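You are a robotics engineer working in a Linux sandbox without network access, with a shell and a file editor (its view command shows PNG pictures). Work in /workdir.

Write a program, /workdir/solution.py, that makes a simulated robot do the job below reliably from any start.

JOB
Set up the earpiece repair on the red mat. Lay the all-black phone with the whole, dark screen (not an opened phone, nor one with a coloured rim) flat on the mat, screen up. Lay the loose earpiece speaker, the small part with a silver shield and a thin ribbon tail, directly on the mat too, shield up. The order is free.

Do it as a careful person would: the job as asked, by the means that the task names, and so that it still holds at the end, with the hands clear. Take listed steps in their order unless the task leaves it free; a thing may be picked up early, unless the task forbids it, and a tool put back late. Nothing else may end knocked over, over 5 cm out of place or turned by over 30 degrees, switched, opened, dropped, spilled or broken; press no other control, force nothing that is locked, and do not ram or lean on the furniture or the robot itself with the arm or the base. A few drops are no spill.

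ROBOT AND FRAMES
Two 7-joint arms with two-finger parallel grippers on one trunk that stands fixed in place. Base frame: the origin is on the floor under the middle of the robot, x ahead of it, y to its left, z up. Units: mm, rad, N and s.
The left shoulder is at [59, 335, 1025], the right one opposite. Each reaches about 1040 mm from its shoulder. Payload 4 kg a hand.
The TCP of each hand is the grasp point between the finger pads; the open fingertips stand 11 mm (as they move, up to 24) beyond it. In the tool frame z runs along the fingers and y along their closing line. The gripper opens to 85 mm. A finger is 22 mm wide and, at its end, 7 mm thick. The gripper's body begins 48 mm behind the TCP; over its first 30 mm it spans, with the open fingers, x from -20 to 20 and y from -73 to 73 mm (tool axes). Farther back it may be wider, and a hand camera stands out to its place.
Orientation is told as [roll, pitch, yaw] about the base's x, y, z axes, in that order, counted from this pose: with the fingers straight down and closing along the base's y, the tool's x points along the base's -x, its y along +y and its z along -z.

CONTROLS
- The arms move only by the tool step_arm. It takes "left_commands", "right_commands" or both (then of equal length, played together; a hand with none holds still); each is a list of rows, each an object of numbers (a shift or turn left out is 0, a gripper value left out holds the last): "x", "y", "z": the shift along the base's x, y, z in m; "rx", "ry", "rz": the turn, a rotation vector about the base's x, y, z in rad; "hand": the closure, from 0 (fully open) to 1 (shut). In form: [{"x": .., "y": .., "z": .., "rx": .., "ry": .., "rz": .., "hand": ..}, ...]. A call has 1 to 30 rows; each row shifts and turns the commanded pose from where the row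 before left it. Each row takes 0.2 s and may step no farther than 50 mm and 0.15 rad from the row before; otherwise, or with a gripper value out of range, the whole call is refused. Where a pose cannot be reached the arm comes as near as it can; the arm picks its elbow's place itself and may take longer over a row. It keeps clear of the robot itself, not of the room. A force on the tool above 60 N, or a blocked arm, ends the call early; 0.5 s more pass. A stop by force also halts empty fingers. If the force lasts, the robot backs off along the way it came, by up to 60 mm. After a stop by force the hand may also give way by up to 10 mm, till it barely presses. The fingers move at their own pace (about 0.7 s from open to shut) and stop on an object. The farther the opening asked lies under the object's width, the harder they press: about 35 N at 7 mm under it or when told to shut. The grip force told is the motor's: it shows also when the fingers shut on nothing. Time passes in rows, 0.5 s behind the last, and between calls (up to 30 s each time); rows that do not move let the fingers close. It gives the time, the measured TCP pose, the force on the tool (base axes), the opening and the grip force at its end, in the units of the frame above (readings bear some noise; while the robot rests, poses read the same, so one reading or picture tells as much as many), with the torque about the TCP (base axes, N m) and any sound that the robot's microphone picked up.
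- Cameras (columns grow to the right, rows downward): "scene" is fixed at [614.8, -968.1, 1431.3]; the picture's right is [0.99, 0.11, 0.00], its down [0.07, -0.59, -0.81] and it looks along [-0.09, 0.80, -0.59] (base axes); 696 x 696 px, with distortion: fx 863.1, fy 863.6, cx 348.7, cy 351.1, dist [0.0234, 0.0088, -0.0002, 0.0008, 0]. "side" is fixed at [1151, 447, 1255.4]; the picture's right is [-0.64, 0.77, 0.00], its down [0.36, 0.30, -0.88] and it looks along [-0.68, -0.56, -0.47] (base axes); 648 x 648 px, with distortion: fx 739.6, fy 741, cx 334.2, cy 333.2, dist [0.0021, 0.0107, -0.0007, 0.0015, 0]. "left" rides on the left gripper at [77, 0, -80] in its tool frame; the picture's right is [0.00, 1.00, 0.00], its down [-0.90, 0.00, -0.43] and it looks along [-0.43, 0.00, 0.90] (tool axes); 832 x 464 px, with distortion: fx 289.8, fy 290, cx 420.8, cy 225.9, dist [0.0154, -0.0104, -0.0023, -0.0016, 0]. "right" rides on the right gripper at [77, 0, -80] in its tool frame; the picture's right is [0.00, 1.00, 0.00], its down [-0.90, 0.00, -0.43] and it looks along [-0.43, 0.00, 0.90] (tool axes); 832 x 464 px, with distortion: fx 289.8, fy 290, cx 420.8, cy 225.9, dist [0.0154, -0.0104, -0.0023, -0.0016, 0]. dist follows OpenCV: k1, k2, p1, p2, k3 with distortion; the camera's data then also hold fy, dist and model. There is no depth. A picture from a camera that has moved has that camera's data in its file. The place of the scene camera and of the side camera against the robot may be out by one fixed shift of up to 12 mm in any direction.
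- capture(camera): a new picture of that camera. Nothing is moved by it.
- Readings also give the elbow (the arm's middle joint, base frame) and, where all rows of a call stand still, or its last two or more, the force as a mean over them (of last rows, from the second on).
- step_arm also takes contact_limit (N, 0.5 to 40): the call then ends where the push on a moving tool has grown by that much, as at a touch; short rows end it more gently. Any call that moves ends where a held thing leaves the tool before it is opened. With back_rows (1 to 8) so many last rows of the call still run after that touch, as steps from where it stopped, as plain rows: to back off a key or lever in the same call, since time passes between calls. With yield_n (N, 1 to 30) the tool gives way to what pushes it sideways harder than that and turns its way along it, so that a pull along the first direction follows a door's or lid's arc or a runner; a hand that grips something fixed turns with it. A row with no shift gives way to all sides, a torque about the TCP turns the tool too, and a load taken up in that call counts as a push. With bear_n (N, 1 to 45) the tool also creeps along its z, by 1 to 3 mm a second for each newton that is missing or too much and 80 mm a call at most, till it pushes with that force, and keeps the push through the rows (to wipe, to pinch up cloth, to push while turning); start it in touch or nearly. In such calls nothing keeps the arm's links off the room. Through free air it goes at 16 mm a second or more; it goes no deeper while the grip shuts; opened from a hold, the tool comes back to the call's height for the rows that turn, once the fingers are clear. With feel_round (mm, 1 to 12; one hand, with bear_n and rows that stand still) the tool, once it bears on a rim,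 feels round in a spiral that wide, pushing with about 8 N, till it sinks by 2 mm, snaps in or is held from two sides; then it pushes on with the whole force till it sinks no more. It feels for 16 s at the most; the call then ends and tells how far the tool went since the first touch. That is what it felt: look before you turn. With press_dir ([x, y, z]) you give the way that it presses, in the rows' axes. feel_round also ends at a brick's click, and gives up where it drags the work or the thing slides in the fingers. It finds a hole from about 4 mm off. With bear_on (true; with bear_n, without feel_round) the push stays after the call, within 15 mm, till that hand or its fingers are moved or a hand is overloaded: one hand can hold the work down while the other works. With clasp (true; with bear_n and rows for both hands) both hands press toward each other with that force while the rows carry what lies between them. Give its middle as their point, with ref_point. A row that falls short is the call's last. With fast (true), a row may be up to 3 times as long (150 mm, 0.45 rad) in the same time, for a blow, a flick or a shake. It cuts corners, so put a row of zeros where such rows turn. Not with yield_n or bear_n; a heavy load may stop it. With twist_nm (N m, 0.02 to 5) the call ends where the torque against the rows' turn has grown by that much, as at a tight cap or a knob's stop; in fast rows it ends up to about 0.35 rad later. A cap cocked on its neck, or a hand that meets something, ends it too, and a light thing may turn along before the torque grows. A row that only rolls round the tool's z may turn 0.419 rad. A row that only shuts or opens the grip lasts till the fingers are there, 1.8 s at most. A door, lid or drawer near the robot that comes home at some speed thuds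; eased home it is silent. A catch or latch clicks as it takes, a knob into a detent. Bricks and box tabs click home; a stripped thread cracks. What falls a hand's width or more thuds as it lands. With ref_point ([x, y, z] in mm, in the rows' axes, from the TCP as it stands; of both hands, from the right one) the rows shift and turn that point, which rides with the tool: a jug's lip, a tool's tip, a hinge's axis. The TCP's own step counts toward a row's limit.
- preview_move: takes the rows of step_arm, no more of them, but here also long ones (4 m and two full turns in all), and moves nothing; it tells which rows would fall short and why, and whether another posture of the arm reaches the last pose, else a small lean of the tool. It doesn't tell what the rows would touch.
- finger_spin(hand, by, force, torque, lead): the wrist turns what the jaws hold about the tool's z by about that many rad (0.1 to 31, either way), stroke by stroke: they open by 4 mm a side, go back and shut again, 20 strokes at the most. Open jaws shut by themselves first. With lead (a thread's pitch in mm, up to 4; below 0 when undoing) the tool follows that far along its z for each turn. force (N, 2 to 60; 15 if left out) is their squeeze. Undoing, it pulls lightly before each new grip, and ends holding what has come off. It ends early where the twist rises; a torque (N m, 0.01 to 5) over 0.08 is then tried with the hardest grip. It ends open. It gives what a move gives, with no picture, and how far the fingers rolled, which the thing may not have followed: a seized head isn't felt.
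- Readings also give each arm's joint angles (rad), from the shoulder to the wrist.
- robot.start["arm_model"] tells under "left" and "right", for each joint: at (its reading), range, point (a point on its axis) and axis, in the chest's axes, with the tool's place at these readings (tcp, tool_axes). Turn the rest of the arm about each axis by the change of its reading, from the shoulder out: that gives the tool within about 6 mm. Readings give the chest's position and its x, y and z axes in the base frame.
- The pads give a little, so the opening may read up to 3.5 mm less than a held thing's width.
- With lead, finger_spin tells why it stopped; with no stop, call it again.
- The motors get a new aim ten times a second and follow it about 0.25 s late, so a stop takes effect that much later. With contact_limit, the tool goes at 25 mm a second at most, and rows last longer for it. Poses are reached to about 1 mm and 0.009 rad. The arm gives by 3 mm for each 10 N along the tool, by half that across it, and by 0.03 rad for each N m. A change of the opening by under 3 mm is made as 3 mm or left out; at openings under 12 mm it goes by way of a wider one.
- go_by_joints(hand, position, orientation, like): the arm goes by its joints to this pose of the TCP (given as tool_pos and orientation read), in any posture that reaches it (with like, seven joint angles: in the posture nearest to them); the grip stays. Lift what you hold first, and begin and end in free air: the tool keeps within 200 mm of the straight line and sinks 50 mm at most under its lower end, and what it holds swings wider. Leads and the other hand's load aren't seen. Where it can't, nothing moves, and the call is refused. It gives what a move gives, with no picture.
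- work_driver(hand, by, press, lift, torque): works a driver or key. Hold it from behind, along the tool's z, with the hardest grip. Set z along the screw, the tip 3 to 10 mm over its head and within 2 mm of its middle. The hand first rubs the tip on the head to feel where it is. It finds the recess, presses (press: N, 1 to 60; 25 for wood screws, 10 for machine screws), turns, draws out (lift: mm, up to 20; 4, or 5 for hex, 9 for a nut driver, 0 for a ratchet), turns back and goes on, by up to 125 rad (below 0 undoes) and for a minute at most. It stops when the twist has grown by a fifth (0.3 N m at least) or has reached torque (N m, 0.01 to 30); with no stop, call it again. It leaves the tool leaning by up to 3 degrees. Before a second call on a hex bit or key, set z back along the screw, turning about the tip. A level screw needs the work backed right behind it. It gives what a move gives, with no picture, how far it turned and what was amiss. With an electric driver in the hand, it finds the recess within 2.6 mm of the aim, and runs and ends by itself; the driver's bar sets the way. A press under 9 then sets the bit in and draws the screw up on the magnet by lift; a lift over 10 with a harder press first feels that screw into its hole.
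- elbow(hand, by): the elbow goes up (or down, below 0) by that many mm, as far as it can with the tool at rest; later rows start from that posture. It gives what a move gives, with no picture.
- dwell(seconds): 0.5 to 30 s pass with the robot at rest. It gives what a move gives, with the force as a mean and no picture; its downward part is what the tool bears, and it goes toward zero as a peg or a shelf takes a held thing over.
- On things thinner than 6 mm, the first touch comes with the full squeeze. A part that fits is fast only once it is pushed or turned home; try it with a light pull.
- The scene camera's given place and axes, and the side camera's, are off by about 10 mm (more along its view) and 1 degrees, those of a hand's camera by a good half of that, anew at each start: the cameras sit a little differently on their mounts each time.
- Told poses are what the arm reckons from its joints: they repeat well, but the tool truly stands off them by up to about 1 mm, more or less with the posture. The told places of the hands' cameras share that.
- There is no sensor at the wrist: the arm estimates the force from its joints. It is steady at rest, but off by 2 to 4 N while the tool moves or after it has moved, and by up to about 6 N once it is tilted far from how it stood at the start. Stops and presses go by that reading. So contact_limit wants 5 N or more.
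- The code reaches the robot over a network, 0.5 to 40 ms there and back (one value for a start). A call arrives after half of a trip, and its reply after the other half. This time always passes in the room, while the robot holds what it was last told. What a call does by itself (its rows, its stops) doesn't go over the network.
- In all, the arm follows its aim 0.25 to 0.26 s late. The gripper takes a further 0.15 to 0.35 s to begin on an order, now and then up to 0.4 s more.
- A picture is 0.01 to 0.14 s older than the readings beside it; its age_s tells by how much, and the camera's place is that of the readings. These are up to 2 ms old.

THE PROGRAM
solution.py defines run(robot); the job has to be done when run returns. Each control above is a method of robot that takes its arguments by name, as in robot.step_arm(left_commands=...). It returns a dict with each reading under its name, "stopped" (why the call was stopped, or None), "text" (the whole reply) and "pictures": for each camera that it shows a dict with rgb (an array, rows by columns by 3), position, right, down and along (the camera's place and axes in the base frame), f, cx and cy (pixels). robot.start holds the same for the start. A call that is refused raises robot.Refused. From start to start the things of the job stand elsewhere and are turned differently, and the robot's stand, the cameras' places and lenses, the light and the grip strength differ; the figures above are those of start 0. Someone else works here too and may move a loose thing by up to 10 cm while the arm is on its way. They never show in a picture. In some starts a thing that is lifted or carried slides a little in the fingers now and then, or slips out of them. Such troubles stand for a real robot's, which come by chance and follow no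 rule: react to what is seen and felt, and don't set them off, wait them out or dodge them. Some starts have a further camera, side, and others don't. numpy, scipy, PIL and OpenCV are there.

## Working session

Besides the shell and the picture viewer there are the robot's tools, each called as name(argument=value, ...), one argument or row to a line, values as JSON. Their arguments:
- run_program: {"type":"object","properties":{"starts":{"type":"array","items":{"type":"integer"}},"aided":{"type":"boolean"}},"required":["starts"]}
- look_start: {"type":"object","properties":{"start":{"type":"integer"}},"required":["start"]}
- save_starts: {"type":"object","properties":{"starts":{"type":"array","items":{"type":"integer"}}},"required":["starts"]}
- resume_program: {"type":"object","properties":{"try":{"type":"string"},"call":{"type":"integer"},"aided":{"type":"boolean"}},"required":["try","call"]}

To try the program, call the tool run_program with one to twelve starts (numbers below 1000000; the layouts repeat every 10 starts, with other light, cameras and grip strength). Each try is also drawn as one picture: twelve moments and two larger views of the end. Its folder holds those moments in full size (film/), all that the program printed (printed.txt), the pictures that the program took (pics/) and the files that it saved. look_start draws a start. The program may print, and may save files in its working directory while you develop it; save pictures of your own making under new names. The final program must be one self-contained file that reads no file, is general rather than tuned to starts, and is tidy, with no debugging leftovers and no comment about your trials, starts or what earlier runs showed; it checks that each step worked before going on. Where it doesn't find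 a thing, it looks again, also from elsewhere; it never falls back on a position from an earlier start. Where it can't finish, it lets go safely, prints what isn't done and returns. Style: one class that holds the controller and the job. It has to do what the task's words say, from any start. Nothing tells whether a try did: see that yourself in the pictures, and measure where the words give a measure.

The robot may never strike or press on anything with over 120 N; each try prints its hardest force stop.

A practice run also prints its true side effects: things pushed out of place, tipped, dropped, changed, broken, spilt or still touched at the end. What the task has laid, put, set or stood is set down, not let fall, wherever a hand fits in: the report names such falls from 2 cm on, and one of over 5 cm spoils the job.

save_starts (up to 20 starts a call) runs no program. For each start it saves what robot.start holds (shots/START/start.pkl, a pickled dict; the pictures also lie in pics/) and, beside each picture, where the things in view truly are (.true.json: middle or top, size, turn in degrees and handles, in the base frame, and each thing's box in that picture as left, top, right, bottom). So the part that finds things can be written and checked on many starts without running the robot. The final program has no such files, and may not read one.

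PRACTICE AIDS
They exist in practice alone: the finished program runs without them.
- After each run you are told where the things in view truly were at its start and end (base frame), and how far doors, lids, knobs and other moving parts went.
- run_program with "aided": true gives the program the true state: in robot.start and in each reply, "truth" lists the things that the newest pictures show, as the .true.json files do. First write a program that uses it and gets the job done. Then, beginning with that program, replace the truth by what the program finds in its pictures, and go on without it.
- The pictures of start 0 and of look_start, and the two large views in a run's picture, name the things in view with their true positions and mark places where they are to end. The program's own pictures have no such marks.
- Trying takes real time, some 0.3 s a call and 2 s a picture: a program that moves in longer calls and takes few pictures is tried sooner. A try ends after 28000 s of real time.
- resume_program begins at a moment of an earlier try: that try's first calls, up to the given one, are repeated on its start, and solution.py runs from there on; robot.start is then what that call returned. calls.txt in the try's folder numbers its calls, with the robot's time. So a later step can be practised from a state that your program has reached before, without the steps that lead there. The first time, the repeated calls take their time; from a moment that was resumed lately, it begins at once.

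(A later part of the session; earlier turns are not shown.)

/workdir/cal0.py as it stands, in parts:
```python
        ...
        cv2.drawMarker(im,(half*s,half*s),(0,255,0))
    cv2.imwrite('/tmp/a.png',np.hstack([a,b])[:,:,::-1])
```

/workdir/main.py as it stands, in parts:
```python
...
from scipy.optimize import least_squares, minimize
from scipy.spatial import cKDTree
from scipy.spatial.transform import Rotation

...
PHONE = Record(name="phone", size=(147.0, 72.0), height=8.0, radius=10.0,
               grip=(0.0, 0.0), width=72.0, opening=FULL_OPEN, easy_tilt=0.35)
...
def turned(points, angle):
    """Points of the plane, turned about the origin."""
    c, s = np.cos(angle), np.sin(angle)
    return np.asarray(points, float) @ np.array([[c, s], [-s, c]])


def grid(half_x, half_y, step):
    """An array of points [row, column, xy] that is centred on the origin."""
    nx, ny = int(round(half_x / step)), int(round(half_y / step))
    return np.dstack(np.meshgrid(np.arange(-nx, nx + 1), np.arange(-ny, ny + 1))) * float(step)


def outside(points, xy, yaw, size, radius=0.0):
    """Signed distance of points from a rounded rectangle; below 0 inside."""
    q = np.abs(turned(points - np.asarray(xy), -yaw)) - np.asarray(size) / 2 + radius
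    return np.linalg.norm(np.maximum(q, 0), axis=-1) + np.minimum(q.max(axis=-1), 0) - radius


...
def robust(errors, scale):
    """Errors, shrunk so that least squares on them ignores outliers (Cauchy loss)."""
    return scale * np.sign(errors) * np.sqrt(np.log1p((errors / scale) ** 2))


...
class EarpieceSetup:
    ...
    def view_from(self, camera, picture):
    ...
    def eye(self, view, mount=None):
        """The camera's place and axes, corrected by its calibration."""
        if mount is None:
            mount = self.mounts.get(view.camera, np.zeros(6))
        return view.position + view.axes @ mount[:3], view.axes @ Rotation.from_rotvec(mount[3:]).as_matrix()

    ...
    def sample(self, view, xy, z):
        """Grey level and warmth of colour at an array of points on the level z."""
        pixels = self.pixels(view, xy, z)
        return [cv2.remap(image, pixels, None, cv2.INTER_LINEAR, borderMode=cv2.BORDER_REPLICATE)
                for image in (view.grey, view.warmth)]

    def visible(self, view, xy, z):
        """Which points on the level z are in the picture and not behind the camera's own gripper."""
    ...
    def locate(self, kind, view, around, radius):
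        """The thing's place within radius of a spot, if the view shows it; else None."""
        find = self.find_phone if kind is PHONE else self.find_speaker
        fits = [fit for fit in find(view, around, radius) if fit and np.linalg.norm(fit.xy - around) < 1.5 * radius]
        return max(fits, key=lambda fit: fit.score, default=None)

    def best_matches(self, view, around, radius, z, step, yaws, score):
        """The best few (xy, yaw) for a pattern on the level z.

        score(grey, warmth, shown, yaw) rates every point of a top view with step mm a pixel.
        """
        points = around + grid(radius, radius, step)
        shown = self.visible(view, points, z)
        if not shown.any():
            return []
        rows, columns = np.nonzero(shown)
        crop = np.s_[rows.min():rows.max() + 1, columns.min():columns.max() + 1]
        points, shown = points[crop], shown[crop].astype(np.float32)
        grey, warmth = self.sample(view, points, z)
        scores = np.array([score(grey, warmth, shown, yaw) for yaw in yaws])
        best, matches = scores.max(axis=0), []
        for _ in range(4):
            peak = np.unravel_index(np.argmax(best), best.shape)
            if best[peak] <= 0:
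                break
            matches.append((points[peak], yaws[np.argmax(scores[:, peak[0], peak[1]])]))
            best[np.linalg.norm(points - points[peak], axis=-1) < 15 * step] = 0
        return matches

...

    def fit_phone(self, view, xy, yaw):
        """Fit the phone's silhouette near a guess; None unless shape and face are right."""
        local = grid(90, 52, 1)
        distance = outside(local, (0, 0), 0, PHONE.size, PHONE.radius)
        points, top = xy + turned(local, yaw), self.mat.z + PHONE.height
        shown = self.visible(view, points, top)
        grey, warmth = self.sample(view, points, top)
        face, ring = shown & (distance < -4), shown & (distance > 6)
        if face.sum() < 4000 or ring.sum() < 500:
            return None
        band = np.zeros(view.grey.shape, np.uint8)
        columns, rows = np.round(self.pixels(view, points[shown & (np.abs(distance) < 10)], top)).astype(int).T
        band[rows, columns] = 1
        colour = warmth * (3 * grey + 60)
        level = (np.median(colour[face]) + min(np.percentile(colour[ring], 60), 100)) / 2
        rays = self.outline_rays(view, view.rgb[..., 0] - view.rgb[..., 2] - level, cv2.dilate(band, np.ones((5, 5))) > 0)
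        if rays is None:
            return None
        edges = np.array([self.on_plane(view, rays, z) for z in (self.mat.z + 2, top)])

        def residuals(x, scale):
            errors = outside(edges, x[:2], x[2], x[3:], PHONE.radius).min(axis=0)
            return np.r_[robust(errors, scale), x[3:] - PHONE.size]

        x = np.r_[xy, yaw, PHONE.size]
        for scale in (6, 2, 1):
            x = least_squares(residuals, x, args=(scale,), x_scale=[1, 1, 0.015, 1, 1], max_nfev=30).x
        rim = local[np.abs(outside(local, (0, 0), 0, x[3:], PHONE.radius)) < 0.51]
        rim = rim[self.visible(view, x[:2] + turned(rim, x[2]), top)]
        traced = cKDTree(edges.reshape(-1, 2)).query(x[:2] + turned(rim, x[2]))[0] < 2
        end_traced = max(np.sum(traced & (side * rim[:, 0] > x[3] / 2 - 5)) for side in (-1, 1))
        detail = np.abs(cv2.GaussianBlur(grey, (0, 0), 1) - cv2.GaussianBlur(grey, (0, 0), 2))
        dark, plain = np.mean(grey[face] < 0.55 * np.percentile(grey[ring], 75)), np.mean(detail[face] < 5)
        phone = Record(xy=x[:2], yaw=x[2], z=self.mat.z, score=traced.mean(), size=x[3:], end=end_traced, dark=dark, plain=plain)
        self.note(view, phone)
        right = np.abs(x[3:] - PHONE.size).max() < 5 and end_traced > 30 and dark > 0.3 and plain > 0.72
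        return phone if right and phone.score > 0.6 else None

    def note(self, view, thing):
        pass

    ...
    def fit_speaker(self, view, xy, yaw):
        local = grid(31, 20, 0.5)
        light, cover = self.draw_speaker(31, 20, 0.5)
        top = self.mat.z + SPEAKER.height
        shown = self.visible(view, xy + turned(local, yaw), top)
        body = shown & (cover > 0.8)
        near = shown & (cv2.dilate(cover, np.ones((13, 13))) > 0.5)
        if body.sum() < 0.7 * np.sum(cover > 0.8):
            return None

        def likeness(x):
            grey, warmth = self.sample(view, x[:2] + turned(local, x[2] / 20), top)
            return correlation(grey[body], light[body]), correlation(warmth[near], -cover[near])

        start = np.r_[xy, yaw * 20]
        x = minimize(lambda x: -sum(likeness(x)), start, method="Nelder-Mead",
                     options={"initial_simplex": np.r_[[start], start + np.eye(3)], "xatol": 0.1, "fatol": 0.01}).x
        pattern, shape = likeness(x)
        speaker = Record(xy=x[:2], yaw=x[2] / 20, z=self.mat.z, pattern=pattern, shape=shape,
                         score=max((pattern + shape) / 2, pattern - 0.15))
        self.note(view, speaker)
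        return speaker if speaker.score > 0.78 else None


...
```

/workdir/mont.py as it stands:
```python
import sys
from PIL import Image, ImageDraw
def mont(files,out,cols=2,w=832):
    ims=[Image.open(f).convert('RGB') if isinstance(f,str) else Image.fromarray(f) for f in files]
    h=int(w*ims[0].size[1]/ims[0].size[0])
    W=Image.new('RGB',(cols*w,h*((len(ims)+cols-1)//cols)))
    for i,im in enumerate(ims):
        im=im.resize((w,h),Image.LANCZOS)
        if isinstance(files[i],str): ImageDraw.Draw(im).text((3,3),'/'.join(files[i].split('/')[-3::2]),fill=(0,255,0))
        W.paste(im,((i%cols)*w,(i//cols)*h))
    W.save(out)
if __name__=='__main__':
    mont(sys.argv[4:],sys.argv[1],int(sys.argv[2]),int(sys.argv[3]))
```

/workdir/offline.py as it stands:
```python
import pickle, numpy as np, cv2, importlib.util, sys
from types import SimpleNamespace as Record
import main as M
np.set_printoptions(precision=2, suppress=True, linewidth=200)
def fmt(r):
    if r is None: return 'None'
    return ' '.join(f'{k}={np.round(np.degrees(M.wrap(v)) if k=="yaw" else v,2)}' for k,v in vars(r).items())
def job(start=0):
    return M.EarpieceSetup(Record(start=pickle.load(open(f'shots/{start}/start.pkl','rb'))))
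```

run_program(
  starts=[0,3],
)

```text
start 0: the program ran to its end; ended at 220 s after 109 calls; force stops 0; side effects: none; picture: runs/003_start0/film.png
truly, at the start (base frame, mm): black phone middle [740.0, -210.0, 753.0], turned 0.0 degrees; red silicone mat middle [749.0, 15.0, 751.0], turned -92.0 degrees; shielded earpiece speaker middle [677.0, 195.0, 752.0], turned -160.0 degrees; left foam tray middle [898.0, 201.0, 755.0], turned -89.0 degrees; pink film strip middle [923.0, 125.0, 753.0], turned -88.0 degrees; camera module middle [938.0, 202.0, 758.0], turned -80.0 degrees; purple film scrap middle [940.0, 176.0, 755.0], turned -86.0 degrees; cotton swab middle [905.0, 38.0, 757.0], turned -101.0 degrees; opened phone middle [923.0, 347.0, 770.0], turned -105.0 degrees; denim rag middle [715.0, 538.0, 762.0], its own corners [[626.0, 636.0, 740.0], [655.0, 422.0, 752.0], [801.0, 440.0, 767.0], [770.0, 655.0, 767.0]], 100% lying open; pink film strip middle [938.0, 118.0, 754.0], turned -88.0 degrees; cotton swab middle [935.0, 63.0, 760.0], turned 19.0 degrees; black flex cable middle [965.0, 197.0, 756.0], turned -90.0 degrees; pink film strip middle [953.0, 118.0, 754.0], turned -88.0 degrees; black work pad middle [832.0, 502.0, 758.0], turned -90.0 degrees; small bracket middle [892.0, -57.0, 757.0], turned -80.0 degrees
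truly, at the end (base frame, mm): black phone middle [740.0, -210.0, 753.0], turned 0.0 degrees; red silicone mat middle [749.0, 15.0, 751.0], turned -92.0 degrees; shielded earpiece speaker middle [677.0, 195.0, 752.0], turned -160.0 degrees; small glue cap middle [725.0, -371.0, 751.0], turned -90.0 degrees; denim rag middle [715.0, 538.0, 762.0], its own corners [[626.0, 636.0, 740.0], [655.0, 422.0, 752.0], [801.0, 440.0, 767.0], [770.0, 655.0, 767.0]], 100% lying open; squeezed glue tube middle [798.0, -406.0, 757.0], turned -90.0 degrees; black phone display middle [740.0, -210.0, 757.0], turned 0.0 degrees; black work pad middle [832.0, 502.0, 758.0], turned -90.0 degrees; black phone side button middle [776.0, -182.0, 753.0], slid to -0.0 (shut 0.0, open 1.0); brass wool ball middle [864.0, -361.0, 760.0], turned -90.0 degrees; right white box middle [892.0, -368.0, 778.0], turned -93.0 degrees; pink pick middle [892.0, -380.0, 761.0], turned -28.0 degrees
truly, parts that move: black phone side button slides from 0 (shut) to 1 (open) mm: -0 at the start, -0 to -0 on the way, -0 at the end; grey pliers arm turns from 0 (shut) to 6 (open) degrees: -0 at the start, -0 to -0 on the way, -0 at the end; red capped screwdriver swivel turns from 0 (shut) to 360 (open) degrees: 0 at the start, 0 to 0 on the way, 0 at the end
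is not where it was
  [140.0] locate phone v26 r=420: xy=[ 738.4  -208.35] yaw=89.71 z=748.52 score=1.0 size=[146.38  71.74] end=69 dark=1.0 plain=0.97 cpu 0.6
  [140.0] locate speaker v26 r=420: xy=[678.41 192.52] yaw=-159.44 z=748.52 pattern=0.94 shape=0.89 score=0.91 cpu 1.6
  [146.7] locate phone v27 r=130: None cpu 0.3
Trying again: the phone is not where it was
  [151.5] locate phone v28 r=420: xy=[ 737.96 -208.46] yaw=89.63 z=748.52 score=1.0 size=[146.34  71.88] end=69 dark=1.0 plain=0.97 cpu 0.6
  [151.5] locate speaker v28 r=420: xy=[678.1  192.63] yaw=-159.5 z=748.52 pattern=0.94 shape=0.89 score=0.92 cpu 1.7
  [159.2] locate phone v29 r=130: None cpu 0.4
Trying again: the phone is not where it was
  [164.6] locate phone v30 r=420: xy=[ 738.13 -207.98] yaw=89.73 z=748.52 score=1.0 size=[146.9   71.86] end=75 dark=1.0 plain=0.97 cpu 0.6
  [164.6] locate speaker v30 r=420: xy=[678.31 192.7 ] yaw=-159.38 z=748.52 pattern=0.94 shape=0.89 score=0.91 cpu 1.7
  [172.1] locate phone v31 r=130: None cpu 0.3
Trying again: the phone is not where it was
  [177.5] locate phone v32 r=420: xy=[ 738.08 -208.31] yaw=89.67 z=748.52 score=1.0 size=[146.43  71.84] end=69 dark=1.0 plain=0.97 cpu 0.5
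  [177.5] locate speaker v32 r=420: xy=[678.07 192.65] yaw=-159.45 z=748.52 pattern=0.94 shape=0.89 score=0.91 cpu 1.7
  [185.0] locate phone v33 r=130: None cpu 0.3
Trying again: the phone is not where it was
  [189.6] locate phone v34 r=420: xy=[ 738.17 -208.2 ] yaw=89.69 z=748.52 score=1.0 size=[146.6   71.66] end=69 dark=1.0 plain=0.97 cpu 0.5
  [189.6] locate speaker v34 r=420: xy=[678.25 192.42] yaw=-159.44 z=748.52 pattern=0.94 shape=0.89 score=0.91 cpu 1.6
  [196.3] locate phone v35 r=130: None cpu 0.3
Trying again: the phone is not where it was
  [201.7] locate phone v36 r=420: xy=[ 738.09 -208.19] yaw=89.65 z=748.52 score=1.0 size=[146.33  71.49] end=69 dark=1.0 plain=0.97 cpu 0.6
  [201.7] locate speaker v36 r=420: xy=[678.14 192.54] yaw=-159.44 z=748.52 pattern=0.94 shape=0.89 score=0.91 cpu 1.7
  [208.4] locate phone v37 r=130: None cpu 0.3
Trying again: the phone is not where it was
  [213.2] locate phone v38 r=420: xy=[ 738.11 -208.21] yaw=89.76 z=748.52 score=1.0 size=[146.38  72.  ] end=73 dark=1.0 plain=0.97 cpu 0.6
  [213.2] locate speaker v38 r=420: xy=[678.28 192.72] yaw=-159.55 z=748.52 pattern=0.94 shape=0.89 score=0.91 cpu 1.7
Not done: the phone was not seen lying on the mat, face up.
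Not done: the speaker was not seen lying on the mat, face up.

start 3: the program ran to its end; ended at 172 s after 94 calls; force stops 0; side effects: none; picture: runs/003_start3/film.png
truly, at the start (base frame, mm): black phone middle [790.0, -210.0, 753.0], turned 0.0 degrees; red silicone mat middle [799.0, 14.0, 751.0], turned -92.0 degrees; shielded earpiece speaker middle [789.0, 241.0, 752.0], turned -19.0 degrees; denim rag middle [765.0, 538.0, 762.0], its own corners [[676.0, 636.0, 740.0], [705.0, 422.0, 752.0], [851.0, 440.0, 767.0], [820.0, 655.0, 767.0]], 100% lying open; left foam tray middle [948.0, 201.0, 755.0], turned -89.0 degrees
truly, at the end (base frame, mm): black phone middle [799.0, -45.0, 755.0], turned -91.0 degrees; red silicone mat middle [799.0, 14.0, 751.0], turned -92.0 degrees; shielded earpiece speaker middle [765.0, 91.0, 754.0], turned -1.0 degrees; small glue cap middle [775.0, -371.0, 751.0], turned -90.0 degrees; denim rag middle [765.0, 538.0, 762.0], its own corners [[676.0, 636.0, 740.0], [705.0, 422.0, 752.0], [851.0, 440.0, 767.0], [820.0, 655.0, 767.0]], 100% lying open; squeezed glue tube middle [848.0, -406.0, 757.0], turned -90.0 degrees; black work pad middle [882.0, 502.0, 758.0], turned -91.0 degrees
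truly, parts that move: black phone side button slides from 0 (shut) to 1 (open) mm: -0 at the start, -0 to -0 on the way, -0 at the end; grey pliers arm turns from 0 (shut) to 6 (open) degrees: -0 at the start, -0 to -0 on the way, -0 at the end; red capped screwdriver swivel turns from 0 (shut) to 360 (open) degrees: 0 at the start, 0 to 0 on the way, 0 at the end
 19.9  -2.26] tipz 767.5 w 72.0 g 23.5 F [0.8, -1.3, -1.7] q4 0.62 q7 -0.48  
  [120.6] touch right [797.3 -45.2 771.3] [-1.94 19.9  -2.1 ] tipz 751.4 w 72.0 g 23.4 F [-0.3, -1.2, 0.2] q4 0.63 q7 -0.48 stopped in row 17 (right hand): the force on the tool changed by as much as was asked; the 
  [122.1] jaws right [797.2 -45.3 771.2] [-1.94 19.9  -2.1 ] tipz 755.3 w 85.2 g 0.0 F [-0.1, -1.0, 0.3] q4 0.63 q7 -0.48  
  [127.2] locate phone v22 r=420: xy=[799.14 -44.8 ] yaw=-1.42 z=749.35 score=1.0 size=[147.19  73.14] end=77 dark=0.54 plain=0.96 cpu 0.5
  [127.2] locate speaker v22 r=420: xy=[790.78 240.  ] yaw=-21.11 z=749.35 pattern=0.96 shape=0.89 score=0.93 cpu 1.7
  [137.5] locate speaker v23 r=130: xy=[789.55 241.08] yaw=-19.65 z=749.35 pattern=0.97 shape=0.94 score=0.95 cpu 1.0
  [140.5] locate speaker v24 r=130: xy=[789.37 240.98] yaw=-19.84 z=749.35 pattern=0.96 shape=0.95 score=0.95 cpu 0.6
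  plan left [782.25 239.41 775.45] [-19.84   8.     0.  ] (array([758.9 ,  86.82, 777.45]), array([-2.26,  8.  ,  0.  ]))
  [148.2] touch left [782.4 239.  775. ] [-19.93   7.79  -0.11] tipz 749.9 w 26.1 g 0.0 F [0.9, 1.3, 1.3] q4 0.72 q7 0.23 stopped in row 21 (left hand): the force on the tool changed by as much as was asked; the  
  [149.9] locate speaker v25 r=15: xy=[789.75 241.02] yaw=-19.61 z=749.35 pattern=0.67 shape=0.94 score=0.8 cpu 0.3
  [152.0] jaws left [781.5 240.  776.1] [-19.99   8.08   0.28] tipz 750.5 w 12.0 g 16.4 F [1.9, 1.4, -0.3] q4 0.74 q7 0.23  
  [152.0] hold left [781.5 240.  776.1] [-19.99   8.08   0.28] tipz 750.5 w 12.0 g 16.4 F [1.9, 1.4, -0.3] q4 0.74 q7 0.23  
  [153.3] hold left [781.9 239.2 793.6] [-19.99   8.19   0.28] tipz 768.0 w 12.0 g 15.9 F [1.9, 1.4, -1.4] q4 0.72 q7 0.23  
  [156.4] hold left [758.2  87.4 794. ] [-2.23  7.68 -0.11] tipz 768.5 w 12.0 g 16.4 F [2.7, 2.0, -0.6] q4 0.60 q7 -0.30  
  [160.4] touch left [758.6  87.2 778. ] [-2.24  7.79 -0.23] tipz 752.5 w 12.0 g 15.7 F [1.6, 0.9, 0.4] q4 0.61 q7 -0.30 stopped in row 17 (left hand): the force on the tool changed by as much as was asked; the  
  [161.9] jaws left [758.6  87.2 778. ] [-2.24  7.79 -0.23] tipz 752.8 w 26.4 g 0.0 F [1.8, 0.9, -0.3] q4 0.61 q7 -0.30  
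  [167.0] locate phone v26 r=420: xy=[798.17 -45.04] yaw=-1.56 z=749.35 score=1.0 size=[146.82  72.55] end=75 dark=0.54 plain=0.96 cpu 0.5
  [167.0] locate speaker v26 r=420: xy=[765.95  91.32] yaw=-2.46 z=749.35 pattern=0.98 shape=0.95 score=0.96 cpu 1.7
Done: the phone and the speaker lie on the mat.
```

```bash
cd /workdir; cat >> offline.py <<'EOF'
def load(run):
    log=pickle.load(open(f'runs/{run}/log.pkl','rb'))
    for e in log: e['picture']['rgb']=cv2.imdecode(e['picture']['rgb'],1)
    return log
def replay(j,e,c):
    j.state=e['state']; j.mat=c['mat']; j.mounts=c['mounts']
    v=j.view_from(e['camera'],e['picture'])
    return v,j.locate(M.PHONE if c['kind']=='phone' else M.SPEAKER,v,c['around'],c['radius'])
EOF
cat > t2.py <<'EOF'
from offline import *
from mont import mont
j=job(); j.note=lambda v,t:print('      ',fmt(t))
ims=[]
for a in sys.argv[1:]:
    run,n=a.split(':'); e=load(run)[int(n)]
    for c in e['calls']:
        v,r=replay(j,e,c); print(a,c['kind'],fmt(r))
    ims.append(e['picture']['rgb'])
mont(ims,'/tmp/a.png',2,832)
EOF
python3 t2.py 003_start0:27 003_start3:25 003_start3:21 003_start3:26; head -22 runs/003_start3/printed.txt | cut -c1-220; head -3 runs/003_start0/printed.txt
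```

```text
       xy=[ 741.73 -210.08] yaw=89.17 z=748.52 score=0.56 size=[146.06  76.38] end=71 dark=0.9 plain=0.93
       xy=[ 739.95 -210.14] yaw=88.83 z=748.52 score=0.43 size=[147.    72.91] end=25 dark=0.67 plain=0.87
       xy=[ 880.81 -112.97] yaw=81.12 z=748.52 score=0.57 size=[147.11  75.91] end=75 dark=0.06 plain=0.71
       xy=[ 576.08 -175.09] yaw=-0.96 z=748.52 score=0.26 size=[148.47  74.83] end=69 dark=0.06 plain=0.98
003_start0:27 phone None
       xy=[824.19 277.87] yaw=160.93 z=749.35 pattern=0.68 shape=-0.14 score=0.53
       xy=[789.75 241.02] yaw=-19.61 z=749.35 pattern=0.67 shape=0.94 score=0.8
       xy=[821.69 280.79] yaw=150.83 z=749.35 pattern=0.66 shape=-0.02 score=0.51
003_start3:25 speaker xy=[789.75 241.02] yaw=-19.61 z=749.35 pattern=0.67 shape=0.94 score=0.8
       xy=[ 790.25 -211.  ] yaw=88.87 z=749.35 score=0.74 size=[147.    73.51] end=132 dark=0.87 plain=0.84
       xy=[ 788.48 -190.27] yaw=89.79 z=749.35 score=0.33 size=[147.    76.28] end=0 dark=0.69 plain=0.81
       xy=[ 790.21 -221.21] yaw=88.84 z=749.35 score=0.38 size=[147.    72.96] end=2 dark=0.9 plain=0.89
       xy=[ 790.82 -210.94] yaw=90.02 z=749.35 score=0.44 size=[147.    72.03] end=90 dark=0.76 plain=0.8
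003_start3:21 phone xy=[ 790.25 -211.  ] yaw=88.87 z=749.35 score=0.74 size=[147.    73.51] end=132 dark=0.87 plain=0.84
       xy=[798.17 -45.04] yaw=-1.56 z=749.35 score=1.0 size=[146.82  72.55] end=75 dark=0.54 plain=0.96
       xy=[932.14 -95.06] yaw=81.75 z=749.35 score=0.49 size=[149.52  73.59] end=72 dark=0.05 plain=0.71
       xy=[935.4 208.3] yaw=0.63 z=749.35 score=0.67 size=[147.    73.44] end=126 dark=0.16 plain=0.78
       xy=[789.36 355.92] yaw=89.53 z=749.35 score=0.47 size=[147.    74.25] end=124 dark=1.0 plain=1.0
003_start3:26 phone xy=[798.17 -45.04] yaw=-1.56 z=749.35 score=1.0 size=[146.82  72.55] end=75 dark=0.54 plain=0.96
       xy=[765.95  91.32] yaw=-2.46 z=749.35 pattern=0.98 shape=0.95 score=0.96
       xy=[875.64 158.24] yaw=-91.73 z=749.35 pattern=0.79 shape=0.4 score=0.64
       xy=[866.15 233.63] yaw=171.4 z=749.35 pattern=0.82 shape=0.29 score=0.67
003_start3:26 speaker xy=[765.95  91.32] yaw=-2.46 z=749.35 pattern=0.98 shape=0.95 score=0.96
  rough mat xy=[784.49  22.82] z=751.12 size=[254.26 189.98] yaw=87.03
  cal left [-1.23  3.3  -0.18] [-0.33 -0.03  0.31] xy=[798.78  13.8 ] z=749.91 yaw=87.5 size=[246.28 192.03]
  cal right [-0.35  5.57  6.01] [-0.65 -0.63  0.39] xy=[799.44  14.  ] z=749.35 yaw=87.64 size=[247.06 192.51]
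  [66.4] locate phone v14 r=420: xy=[ 789.65 -208.84] yaw=90.01 z=749.35 score=1.0 size=[146.92  71.42] end=73 dark=1.0 plain=0.95 cpu 0.5
  [66.4] locate speaker v14 r=420: xy=[790.69 240.19] yaw=-21.01 z=749.35 pattern=0.96 shape=0.89 score=0.92 cpu 1.8
  [73.4] locate phone v15 r=130: None cpu 0.3
Trying again: the phone is not where it was
  [78.4] locate phone v16 r=420: xy=[ 789.66 -209.03] yaw=89.87 z=749.35 score=1.0 size=[146.96  70.9 ] end=69 dark=1.0 plain=0.95 cpu 0.5
  [78.4] locate speaker v16 r=420: xy=[790.64 239.76] yaw=-21.07 z=749.35 pattern=0.96 shape=0.89 score=0.93 cpu 1.7
  [85.3] locate phone v17 r=130: None cpu 0.4
Trying again: the phone is not where it was
  [90.3] locate phone v18 r=420: xy=[ 789.47 -209.15] yaw=89.85 z=749.35 score=1.0 size=[146.56  71.84] end=71 dark=1.0 plain=0.98 cpu 0.5
  [90.3] locate speaker v18 r=420: xy=[790.71 239.9 ] yaw=-21.2 z=749.35 pattern=0.96 shape=0.89 score=0.92 cpu 1.8
  [97.3] locate phone v19 r=130: xy=[ 791.92 -210.01] yaw=89.36 z=749.35 score=0.6 size=[146.23  75.08] end=79 dark=0.85 plain=0.91 cpu 0.3
  [99.7] locate phone v20 r=130: xy=[ 790.43 -210.95] yaw=89.07 z=749.35 score=0.66 size=[146.85  72.57] end=73 dark=0.87 plain=0.89 cpu 0.3
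  plan right [ 789.95 -211.21  769.77] [89.07 20.   -2.  ] (array([797.02, -45.63, 771.77]), array([-2.23, 20.  , -2.  ]))
  [107.4] touch right [ 789.3 -210.7  764.9] [89.42 20.01 -1.88] tipz 749.2 w 85.2 g 0.2 F [-1.2, -1.1, 0.6] q4 0.41 q7 1.52 stopped in row 26 (right hand): the force on the tool changed by as much as was asked; the 
  [109.3] locate phone v21 r=15: xy=[ 790.25 -211.  ] yaw=88.87 z=749.35 score=0.74 size=[147.    73.51] end=132 dark=0.87 plain=0.84 cpu 0.2
  [111.6] jaws right [ 790.7 -211.4  769.2] [88.94 20.01 -1.78] tipz 749.5 w 72.0 g 23.9 F [-0.8, -0.1, -1.6] q4 0.39 q7 1.51  
  [111.6] hold right [ 790.7 -211.4  769.2] [88.94 20.01 -1.78] tipz 749.5 w 72.0 g 23.9 F [-0.8, -0.1, -1.6] q4 0.39 q7 1.51  
  [113.0] hold right [ 790.6 -212.   787.4] [88.94 20.01 -1.78] tipz 767.7 w 72.0 g 22.7 F [-1.3, -0.9, -2.2] q4 0.38 q7 1.51  
  [116.7] hold right [797.  -45.3 787.5] [-2.   19.9  -2.26] tipz 767.5 w 72.0 g 23.5 F [0.8, -1.3, -1.7] q4 0.62 q7 -0.48  
  rough mat xy=[743.93   9.31] z=752.18 size=[247.68 195.04] yaw=87.72
  cal left [5.99 2.65 4.4 ] [-0.01 -0.02  0.35] xy=[748.93  15.94] z=750.01 yaw=87.43 size=[247.5  193.05]
  cal right [ 2.97 -3.09 -3.51] [-0.34  0.65  0.18] xy=[748.62  14.06] z=748.52 yaw=87.51 size=[245.94 191.42]
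```

View /tmp/a.png

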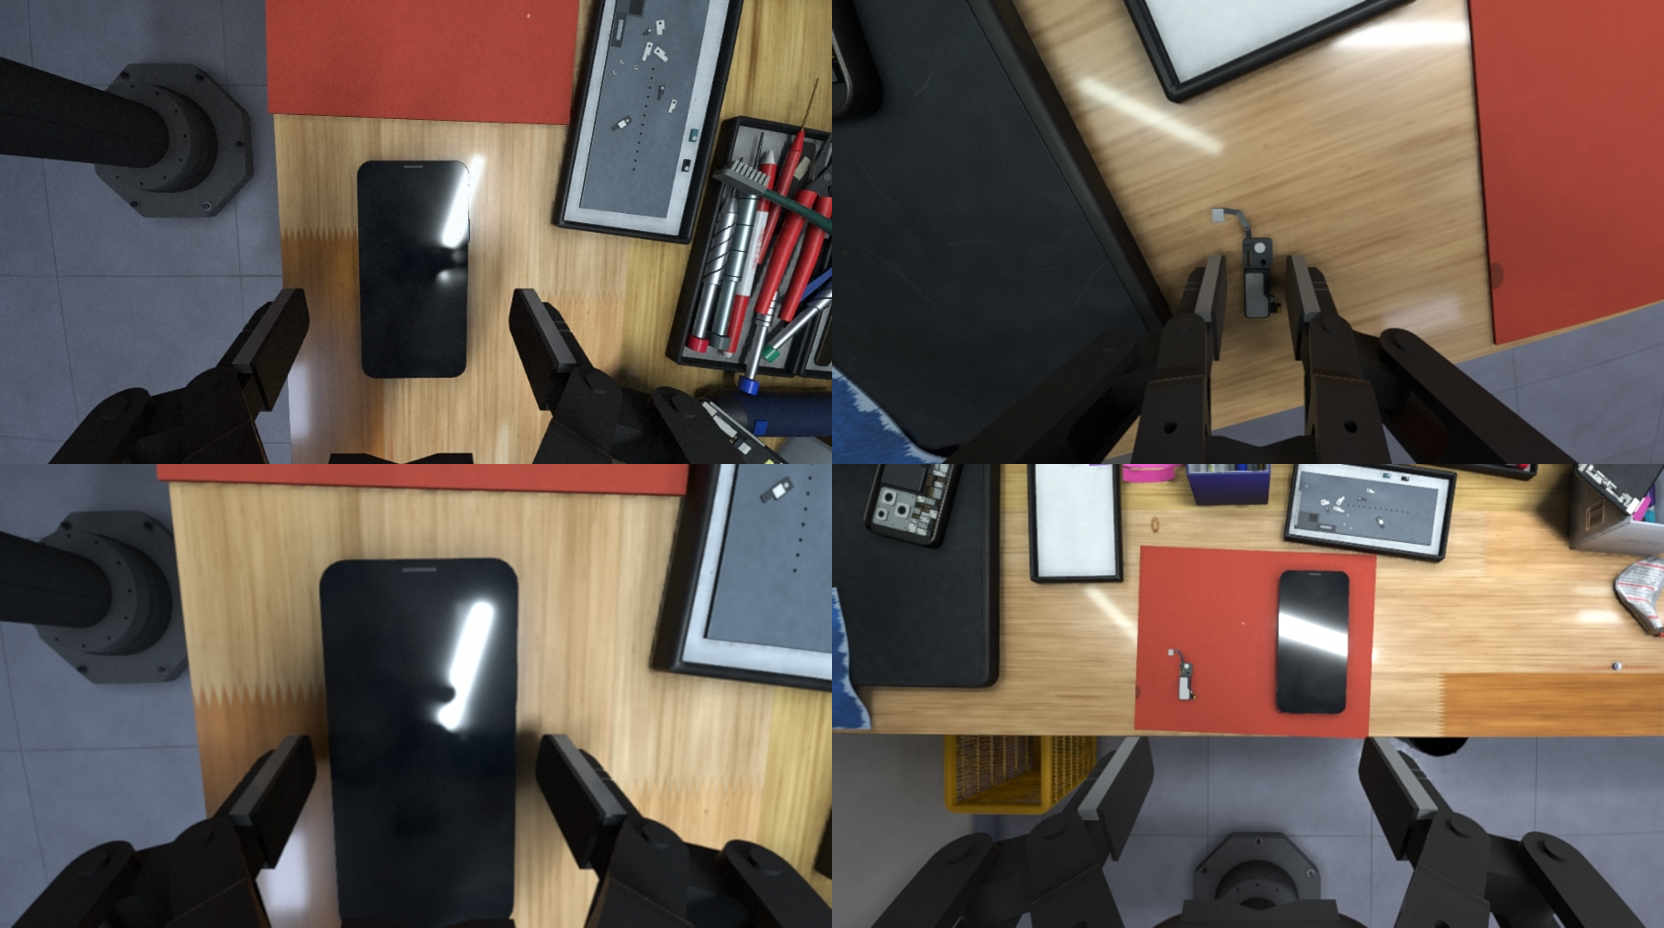

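```bash
cd /workdir; python3 - <<'EOF'
s=open('main.py').read()
a=s.index("    def fit_phone"); b=s.index("    def note(self")
s=s[:a]+'''    def fit_phone(self, view, xy, yaw):
        """Fit the phone's rim to the edges near a guess; None unless shape and face are right."""
        size = np.array(PHONE.size)
        for reach in (10, 5, 3):
            rim, normals, offsets, sharp = self.trace_rim(view, xy, yaw, size, reach)
            if sharp.sum() < 25:
                return None
            # How far a shift, a turn and a change of size move each rim point outward.
            effect = np.c_[normals, (rim[:, 0] * normals[:, 1] - rim[:, 1] * normals[:, 0]) / 50, np.abs(normals) / 2]
            change = least_squares(lambda c: np.r_[robust((effect @ c - offsets)[sharp], reach / 4), 0.2 * c[:3],
                                                   size + c[3:] - PHONE.size], np.zeros(5)).x
            xy, yaw, size = xy + turned(change[:2], yaw), yaw + change[2] / 50, size + change[3:]
        traced = sharp & (np.abs(effect @ change - offsets) < 1.2)
        ends, sides = ([np.sum(traced & (way * normals[:, axis] > 0.9)) for way in (-1, 1)] for axis in (0, 1))
        local = grid(84, 46, 1)
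        distance = outside(local, (0, 0), 0, PHONE.size, PHONE.radius)
        points, top = xy + turned(local, yaw), self.mat.z + PHONE.height
        shown = self.visible(view, points, top)
        face, ring = shown & (distance < -4), shown & (distance > 4)
        if face.sum() < 4000 or ring.sum() < 500:
            return None
        grey, _ = self.sample(view, points, top)
        detail = np.abs(cv2.GaussianBlur(grey, (0, 0), 1) - cv2.GaussianBlur(grey, (0, 0), 2))
        dark, plain = np.mean(grey[face] < 0.55 * np.percentile(grey[ring], 75)), np.mean(detail[face] < 5)
        phone = Record(xy=xy, yaw=yaw, z=self.mat.z, score=traced.mean(), size=size, ends=ends, sides=sides, dark=dark, plain=plain)
        self.note(view, phone)
        shaped = phone.score > 0.65 and max(ends) >= 8 and min(sides) >= 8 and np.abs(size - PHONE.size).max() < 5
        return phone if shaped and dark > 0.3 and plain > 0.72 else None

    def trace_rim(self, view, xy, yaw, size, reach):
        """Seek the edge across the phone's rim, all round where it shows.

        Returns the rim points and outward normals (in the phone's axes), how far out the edge lies, and if it is sharp.
        """
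        corner = size / 2 - PHONE.radius
        along, across = np.linspace(-1, 1, 33) * corner[0], np.linspace(-1, 1, 15) * corner[1]
        rim = np.array([(u, way * size[1] / 2) for way in (-1, 1) for u in along]
                       + [(way * size[0] / 2, v) for way in (-1, 1) for v in across])
        normals = np.repeat([(0.0, -1.0), (0.0, 1.0), (-1.0, 0.0), (1.0, 0.0)], [33, 33, 15, 15], axis=0)
        steps = np.arange(-reach - 1, reach + 1.01, 0.25)
        points = xy + turned(rim[:, None] + normals[:, None] * steps[:, None], yaw)
        # A side that faces the camera ends at its foot, the others at their top.
        facing = np.sum((self.eye(view)[0][:2] - xy - turned(rim, yaw)) * turned(normals, yaw), axis=1) > 0
        z = self.mat.z + np.where(facing, 1.0, PHONE.height)[:, None, None]
        shown = self.visible(view, points, z)[:, np.abs(steps) < 3].all(axis=1)
        grey, warmth = (profile[:, 8:] - profile[:, :-8] for profile in
                        (np.sqrt(self.sample(view, points, z)[0]), self.sample(view, points, z)[1]))
        strength = np.maximum(grey, 0) / 6 + np.maximum(warmth, 0) / 0.15
        peak = np.maximum(strength - 0.7 * strength.max(axis=1, keepdims=True), 0) + 1e-9
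        peak *= np.abs(np.arange(peak.shape[1]) - np.argmax(strength, axis=1)[:, None]) <= 6
        offsets = peak @ steps[4:-4] / peak.sum(axis=1)
        return rim[shown], normals[shown], offsets[shown], strength.max(axis=1)[shown] > 0.4

'''+s[b:]
s=s.replace('''        grey, warmth = (profile[:, 8:] - profile[:, :-8] for profile in
                        (np.sqrt(self.sample(view, points, z)[0]), self.sample(view, points, z)[1]))
        strength = np.maximum(grey, 0) / 6 + np.maximum(warmth, 0) / 0.15
''','''        grey, warmth = self.sample(view, points, z)
        strength = sum(np.maximum(profile[:, 8:] - profile[:, :-8], 0) for profile in (np.sqrt(grey) / 6, warmth / 0.15))
''')
s=s.replace("from scipy.spatial import cKDTree\n","")
s=s.replace("score=max((pattern + shape) / 2, pattern - 0.15))","score=max(0.3 * pattern + 0.7 * shape, pattern - 0.15))")
open('main.py','w').write(s)
EOF
cat > t3.py <<'EOF'
from offline import *
import glob,os
j=job()
notes=[]; j.note=lambda v,t:notes.append(t)
kinds=sys.argv[1].split(',')
for run in sys.argv[2:]:
    run=os.path.basename(run); log=load(run)
    for n,e in enumerate(log):
        for c in e['calls']:
            if c['kind'] not in kinds: continue
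            notes.clear(); v,r=replay(j,e,c)
            others=[t for t in notes if r is None or np.linalg.norm(t.xy-r.xy)>4]
            o=max(others,key=lambda t:t.score,default=None)
            print(run,n,c['radius'],fmt(r).replace('z=',''),'| next',fmt(o) if r is None else (o and round(o.score,2)))
EOF
python3 t3.py phone 003_start3; python3 t3.py phone 003_start0 | head -8;  python3 t1.py | tail -n +23 | grep -v 'score=0.[0-4]' | grep -v -e pattern -e speaker
```

```text
003_start3 14 420 xy=[ 789.5  -209.38] yaw=89.82 749.35 score=1.0 size=[144.67  70.1 ] ends=[15 15] sides=[33 33] dark=1.0 plain=1.0 | next 0.71
003_start3 15 130 xy=[ 790.4  -210.36] yaw=89.58 749.35 score=0.94 size=[145.38  70.78] ends=[15 15] sides=[27 33] dark=0.85 plain=0.92 | next 0.97
003_start3 16 420 xy=[ 789.55 -209.6 ] yaw=89.66 749.35 score=1.0 size=[144.51  69.58] ends=[15 15] sides=[33 33] dark=1.0 plain=1.0 | next 0.72
003_start3 17 130 xy=[ 790.32 -210.14] yaw=89.61 749.35 score=0.94 size=[145.34  70.78] ends=[15 15] sides=[27 33] dark=0.85 plain=0.93 | next 0.97
003_start3 18 420 xy=[ 789.31 -209.62] yaw=89.56 749.35 score=1.0 size=[144.43  70.54] ends=[15 15] sides=[33 33] dark=1.0 plain=1.0 | next 0.7
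003_start3 19 130 xy=[ 790.32 -210.03] yaw=89.6 749.35 score=0.94 size=[145.17  70.69] ends=[15 15] sides=[27 33] dark=0.85 plain=0.92 | next 0.86
003_start3 20 130 xy=[ 790.45 -211.37] yaw=89.56 749.35 score=1.0 size=[147.    71.02] ends=[ 0 15] sides=[33 33] dark=0.87 plain=0.92 | next 0.76
003_start3 21 15 xy=[ 790.37 -211.16] yaw=89.72 749.35 score=1.0 size=[147.    71.11] ends=[ 0 15] sides=[28 27] dark=0.88 plain=0.89 | next 0.74
003_start3 22 420 xy=[799.39 -45.1 ] yaw=-1.23 749.35 score=0.93 size=[145.86  71.59] ends=[15 15] sides=[26 33] dark=0.54 plain=0.96 | next 0.71
003_start3 26 420 xy=[798.37 -45.35] yaw=-1.3 749.35 score=1.0 size=[145.94  71.65] ends=[15 15] sides=[33 33] dark=0.54 plain=0.96 | next 0.96
003_start0 14 420 xy=[ 737.83 -208.65] yaw=89.59 748.52 score=1.0 size=[144.76  70.51] ends=[15 15] sides=[33 33] dark=1.0 plain=1.0 | next 0.72
003_start0 15 130 xy=[ 739.37 -209.88] yaw=89.49 748.52 score=0.89 size=[144.53  70.52] ends=[15 15] sides=[22 33] dark=0.9 plain=0.94 | next 0.79
003_start0 16 420 xy=[ 737.84 -208.85] yaw=89.66 748.52 score=1.0 size=[144.89  70.37] ends=[15 15] sides=[33 33] dark=1.0 plain=1.0 | next 0.72
003_start0 17 130 xy=[ 739.39 -209.68] yaw=89.56 748.52 score=0.9 size=[144.56  70.52] ends=[15 15] sides=[23 33] dark=0.9 plain=0.94 | next 0.81
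003_start0 18 420 xy=[ 738.01 -208.45] yaw=89.62 748.52 score=1.0 size=[144.79  70.22] ends=[15 15] sides=[33 33] dark=1.0 plain=1.0 | next 0.72
003_start0 19 130 xy=[ 739.27 -209.78] yaw=89.48 748.52 score=0.9 size=[144.67  70.53] ends=[15 15] sides=[23 33] dark=0.89 plain=0.94 | next 0.8
003_start0 20 420 xy=[ 738.24 -208.42] yaw=89.66 748.52 score=1.0 size=[144.63  70.4 ] ends=[15 15] sides=[33 33] dark=1.0 plain=1.0 | next 0.72
003_start0 21 130 xy=[ 739.32 -209.65] yaw=89.53 748.52 score=0.9 size=[144.55  70.51] ends=[15 15] sides=[23 33] dark=0.9 plain=0.94 | next 0.81
       xy=[786.92 357.14] yaw=89.0 z=749.32 score=0.51 size=[146.71  72.  ] ends=[14  9] sides=[ 0 26] dark=0.92 plain=0.98
0 phone None 0.38
       xy=[ 791.05 -208.9 ] yaw=90.23 z=749.32 score=0.95 size=[145.94  70.97] ends=[15 15] sides=[33 28] dark=1.0 plain=1.0
       xy=[ 791.19 -237.78] yaw=90.2 z=749.32 score=0.5 size=[147.    70.83] ends=[0 0] sides=[26 22] dark=0.82 plain=0.95
       xy=[ 791.   -184.25] yaw=90.04 z=749.32 score=0.69 size=[147.    70.98] ends=[ 0 15] sides=[27 24] dark=0.85 plain=0.95
1 phone xy=[ 791.05 -208.9 ] yaw=90.23 z=749.32 score=0.95 size=[145.94  70.97] ends=[15 15] sides=[33 28] dark=1.0 plain=1.0 0.4
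       xy=[ 787.73 -207.75] yaw=89.73 z=749.32 score=0.97 size=[143.79  69.77] ends=[15 12] sides=[33 33] dark=1.0 plain=0.99
       xy=[ 787.88 -182.  ] yaw=89.63 z=749.32 score=0.71 size=[147.    69.76] ends=[ 0 15] sides=[27 26] dark=0.86 plain=0.95
       xy=[925.33 -93.83] yaw=85.36 z=749.32 score=0.62 size=[148.48  71.74] ends=[12 10] sides=[12 18] dark=0.06 plain=0.7
       xy=[ 787.6  -241.78] yaw=89.83 z=749.32 score=0.53 size=[147.    69.79] ends=[0 0] sides=[25 26] dark=0.78 plain=0.94
2 phone xy=[ 787.73 -207.75] yaw=89.73 z=749.32 score=0.97 size=[143.79  69.77] ends=[15 12] sides=[33 33] dark=1.0 plain=0.99 0.41
       xy=[1015.5    46.18] yaw=1.45 z=749.32 score=0.78 size=[147.   71.9] ends=[15  0] sides=[13 28] dark=0.35 plain=0.54
       xy=[663.78 111.08] yaw=89.98 z=749.32 score=0.58 size=[147.  72.] ends=[1 0] sides=[33  0] dark=0.0 plain=1.0
       xy=[1118.33  145.2 ] yaw=-1.08 z=749.32 score=0.53 size=[147.  72.] ends=[11  0] sides=[24  0] dark=0.02 plain=0.84
3 phone None 0.47
7 phone None 0.23
       xy=[ 791.79 -211.32] yaw=90.21 z=749.32 score=1.0 size=[145.33  70.85] ends=[15 15] sides=[33 33] dark=1.0 plain=1.0
       xy=[ 791.7  -183.62] yaw=90.18 z=749.32 score=0.69 size=[147.    70.77] ends=[ 0 14] sides=[26 26] dark=0.86 plain=0.96
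       xy=[ 928.91 -112.26] yaw=85.77 z=749.32 score=0.51 size=[147.  72.] ends=[11  0] sides=[ 0 21] dark=0.06 plain=0.68
       xy=[ 791.94 -243.78] yaw=90.32 z=749.32 score=0.54 size=[147.    70.82] ends=[0 0] sides=[25 27] dark=0.79 plain=0.95
8 phone xy=[ 791.79 -211.32] yaw=90.21 z=749.32 score=1.0 size=[145.33  70.85] ends=[15 15] sides=[33 33] dark=1.0 plain=1.0 0.43
       xy=[ 790.71 -210.18] yaw=90.24 z=749.32 score=0.97 size=[146.59  71.17] ends=[12 15] sides=[33 33] dark=0.54 plain=0.91
       xy=[ 790.8  -239.78] yaw=90.14 z=749.32 score=0.55 size=[147.    71.25] ends=[0 0] sides=[26 27] dark=0.34 plain=0.87
       xy=[ 790.65 -185.43] yaw=90.05 z=749.32 score=0.72 size=[147.    71.17] ends=[ 0 15] sides=[27 27] dark=0.47 plain=0.89
12 phone xy=[ 790.71 -210.18] yaw=90.24 z=749.32 score=0.97 size=[146.59  71.17] ends=[12 15] sides=[33 33] dark=0.54 plain=0.91 0.45
       xy=[ 791.84 -210.76] yaw=90.14 z=749.32 score=0.98 size=[148.89  72.72] ends=[15 15] sides=[31 33] dark=0.88 plain=0.93
       xy=[ 791.83 -185.46] yaw=90.03 z=749.32 score=0.71 size=[147.    72.73] ends=[ 0 15] sides=[25 28] dark=0.72 plain=0.88
       xy=[ 791.89 -239.78] yaw=90.07 z=749.32 score=0.73 size=[147.    72.65] ends=[0 0] sides=[26 27] dark=0.86 plain=0.89
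14 phone xy=[ 791.84 -210.76] yaw=90.14 z=749.32 score=0.98 size=[148.89  72.72] ends=[15 15] sides=[31 33] dark=0.88 plain=0.93 0.24
right [ 791.25 -211.03  770.1 ] [90.14 20.   -2.5 ] [797.51 -45.15 772.1 ] [-1.86 20.   -2.5 ] 0.10377097129821777
left [781.81 241.81 775.41] [-20.58   8.     0.  ] [758.37  86.7  777.41] [-1.86  8.    0.  ] 0.06810975074768066
```

```bash
cd /workdir; python3 - <<'EOF'
s=open('main.py').read()
s=s.replace("        grey, _ = self.sample(view, points, top)\n","        grey, warmth = self.sample(view, points, top)\n        tinted = np.mean(warmth[face] > np.median(warmth[face]) + 0.09)\n")
s=s.replace("dark=dark, plain=plain)","dark=dark, plain=plain, tinted=tinted)")
s=s.replace("dark > 0.3 and plain > 0.72 else","dark > 0.3 and plain > 0.72 and tinted < 0.05 else")
open('main.py','w').write(s)
EOF
python3 t2.py 003_start3:15 003_start3:26 003_start3:21 003_start0:15 | grep -v pattern; cat main.py tail.py > solution.py
```

```text
       xy=[ 790.4  -210.36] yaw=89.58 z=749.35 score=0.94 size=[145.38  70.78] ends=[15 15] sides=[27 33] dark=0.85 plain=0.92 tinted=0.0
       xy=[ 790.73 -186.27] yaw=89.27 z=749.35 score=0.66 size=[147.    70.98] ends=[ 0 15] sides=[21 27] dark=0.68 plain=0.88 tinted=0.15
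       xy=[ 664.65 -136.84] yaw=91.05 z=749.35 score=0.45 size=[147.  72.] ends=[0 0] sides=[30  0] dark=0.37 plain=0.98 tinted=0.0
       xy=[ 946.53 -114.89] yaw=82.25 z=749.35 score=0.97 size=[147.    74.73] ends=[15  0] sides=[32 28] dark=0.07 plain=0.63 tinted=0.0
003_start3:15 phone xy=[ 790.4  -210.36] yaw=89.58 z=749.35 score=0.94 size=[145.38  70.78] ends=[15 15] sides=[27 33] dark=0.85 plain=0.92 tinted=0.0
       xy=[798.37 -45.35] yaw=-1.3 z=749.35 score=1.0 size=[145.94  71.65] ends=[15 15] sides=[33 33] dark=0.54 plain=0.96 tinted=0.0
       xy=[929.16 -95.02] yaw=82.01 z=749.35 score=0.96 size=[149.55  69.45] ends=[14 15] sides=[33 30] dark=0.07 plain=0.74 tinted=0.0
       xy=[936.39 208.99] yaw=0.8 z=749.35 score=0.6 size=[147.  72.] ends=[15  0] sides=[ 0 28] dark=0.06 plain=0.86 tinted=0.0
       xy=[789.13 358.11] yaw=89.11 z=749.35 score=0.49 size=[148.47  72.  ] ends=[15  0] sides=[ 0 32] dark=1.0 plain=1.0 tinted=0.0
003_start3:26 phone xy=[798.37 -45.35] yaw=-1.3 z=749.35 score=1.0 size=[145.94  71.65] ends=[15 15] sides=[33 33] dark=0.54 plain=0.96 tinted=0.0
       xy=[ 790.37 -211.16] yaw=89.72 z=749.35 score=1.0 size=[147.    71.11] ends=[ 0 15] sides=[28 27] dark=0.88 plain=0.89 tinted=0.0
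       xy=[ 790.55 -174.95] yaw=89.74 z=749.35 score=0.6 size=[147.    71.09] ends=[0 0] sides=[25 24] dark=0.68 plain=0.82 tinted=0.23
       xy=[ 790.25 -234.95] yaw=89.73 z=749.35 score=0.74 size=[147.    71.14] ends=[0 0] sides=[22 21] dark=0.88 plain=0.9 tinted=0.0
003_start3:21 phone xy=[ 790.37 -211.16] yaw=89.72 z=749.35 score=1.0 size=[147.    71.11] ends=[ 0 15] sides=[28 27] dark=0.88 plain=0.89 tinted=0.0
       xy=[ 739.37 -209.88] yaw=89.49 z=748.52 score=0.89 size=[144.53  70.52] ends=[15 15] sides=[22 33] dark=0.9 plain=0.94 tinted=0.0
       xy=[ 739.71 -186.14] yaw=89.22 z=748.52 score=0.61 size=[147.    70.73] ends=[ 0 15] sides=[17 27] dark=0.72 plain=0.9 tinted=0.15
       xy=[ 875.85 -112.42] yaw=82.55 z=748.52 score=0.79 size=[147.    70.56] ends=[15  0] sides=[31 18] dark=0.12 plain=0.7 tinted=0.0
       xy=[ 739.09 -240.29] yaw=89.42 z=748.52 score=0.6 size=[147.    70.47] ends=[0 0] sides=[23 26] dark=0.77 plain=0.91 tinted=0.2
003_start0:15 phone xy=[ 739.37 -209.88] yaw=89.49 z=748.52 score=0.89 size=[144.53  70.52] ends=[15 15] sides=[22 33] dark=0.9 plain=0.94 tinted=0.0
```

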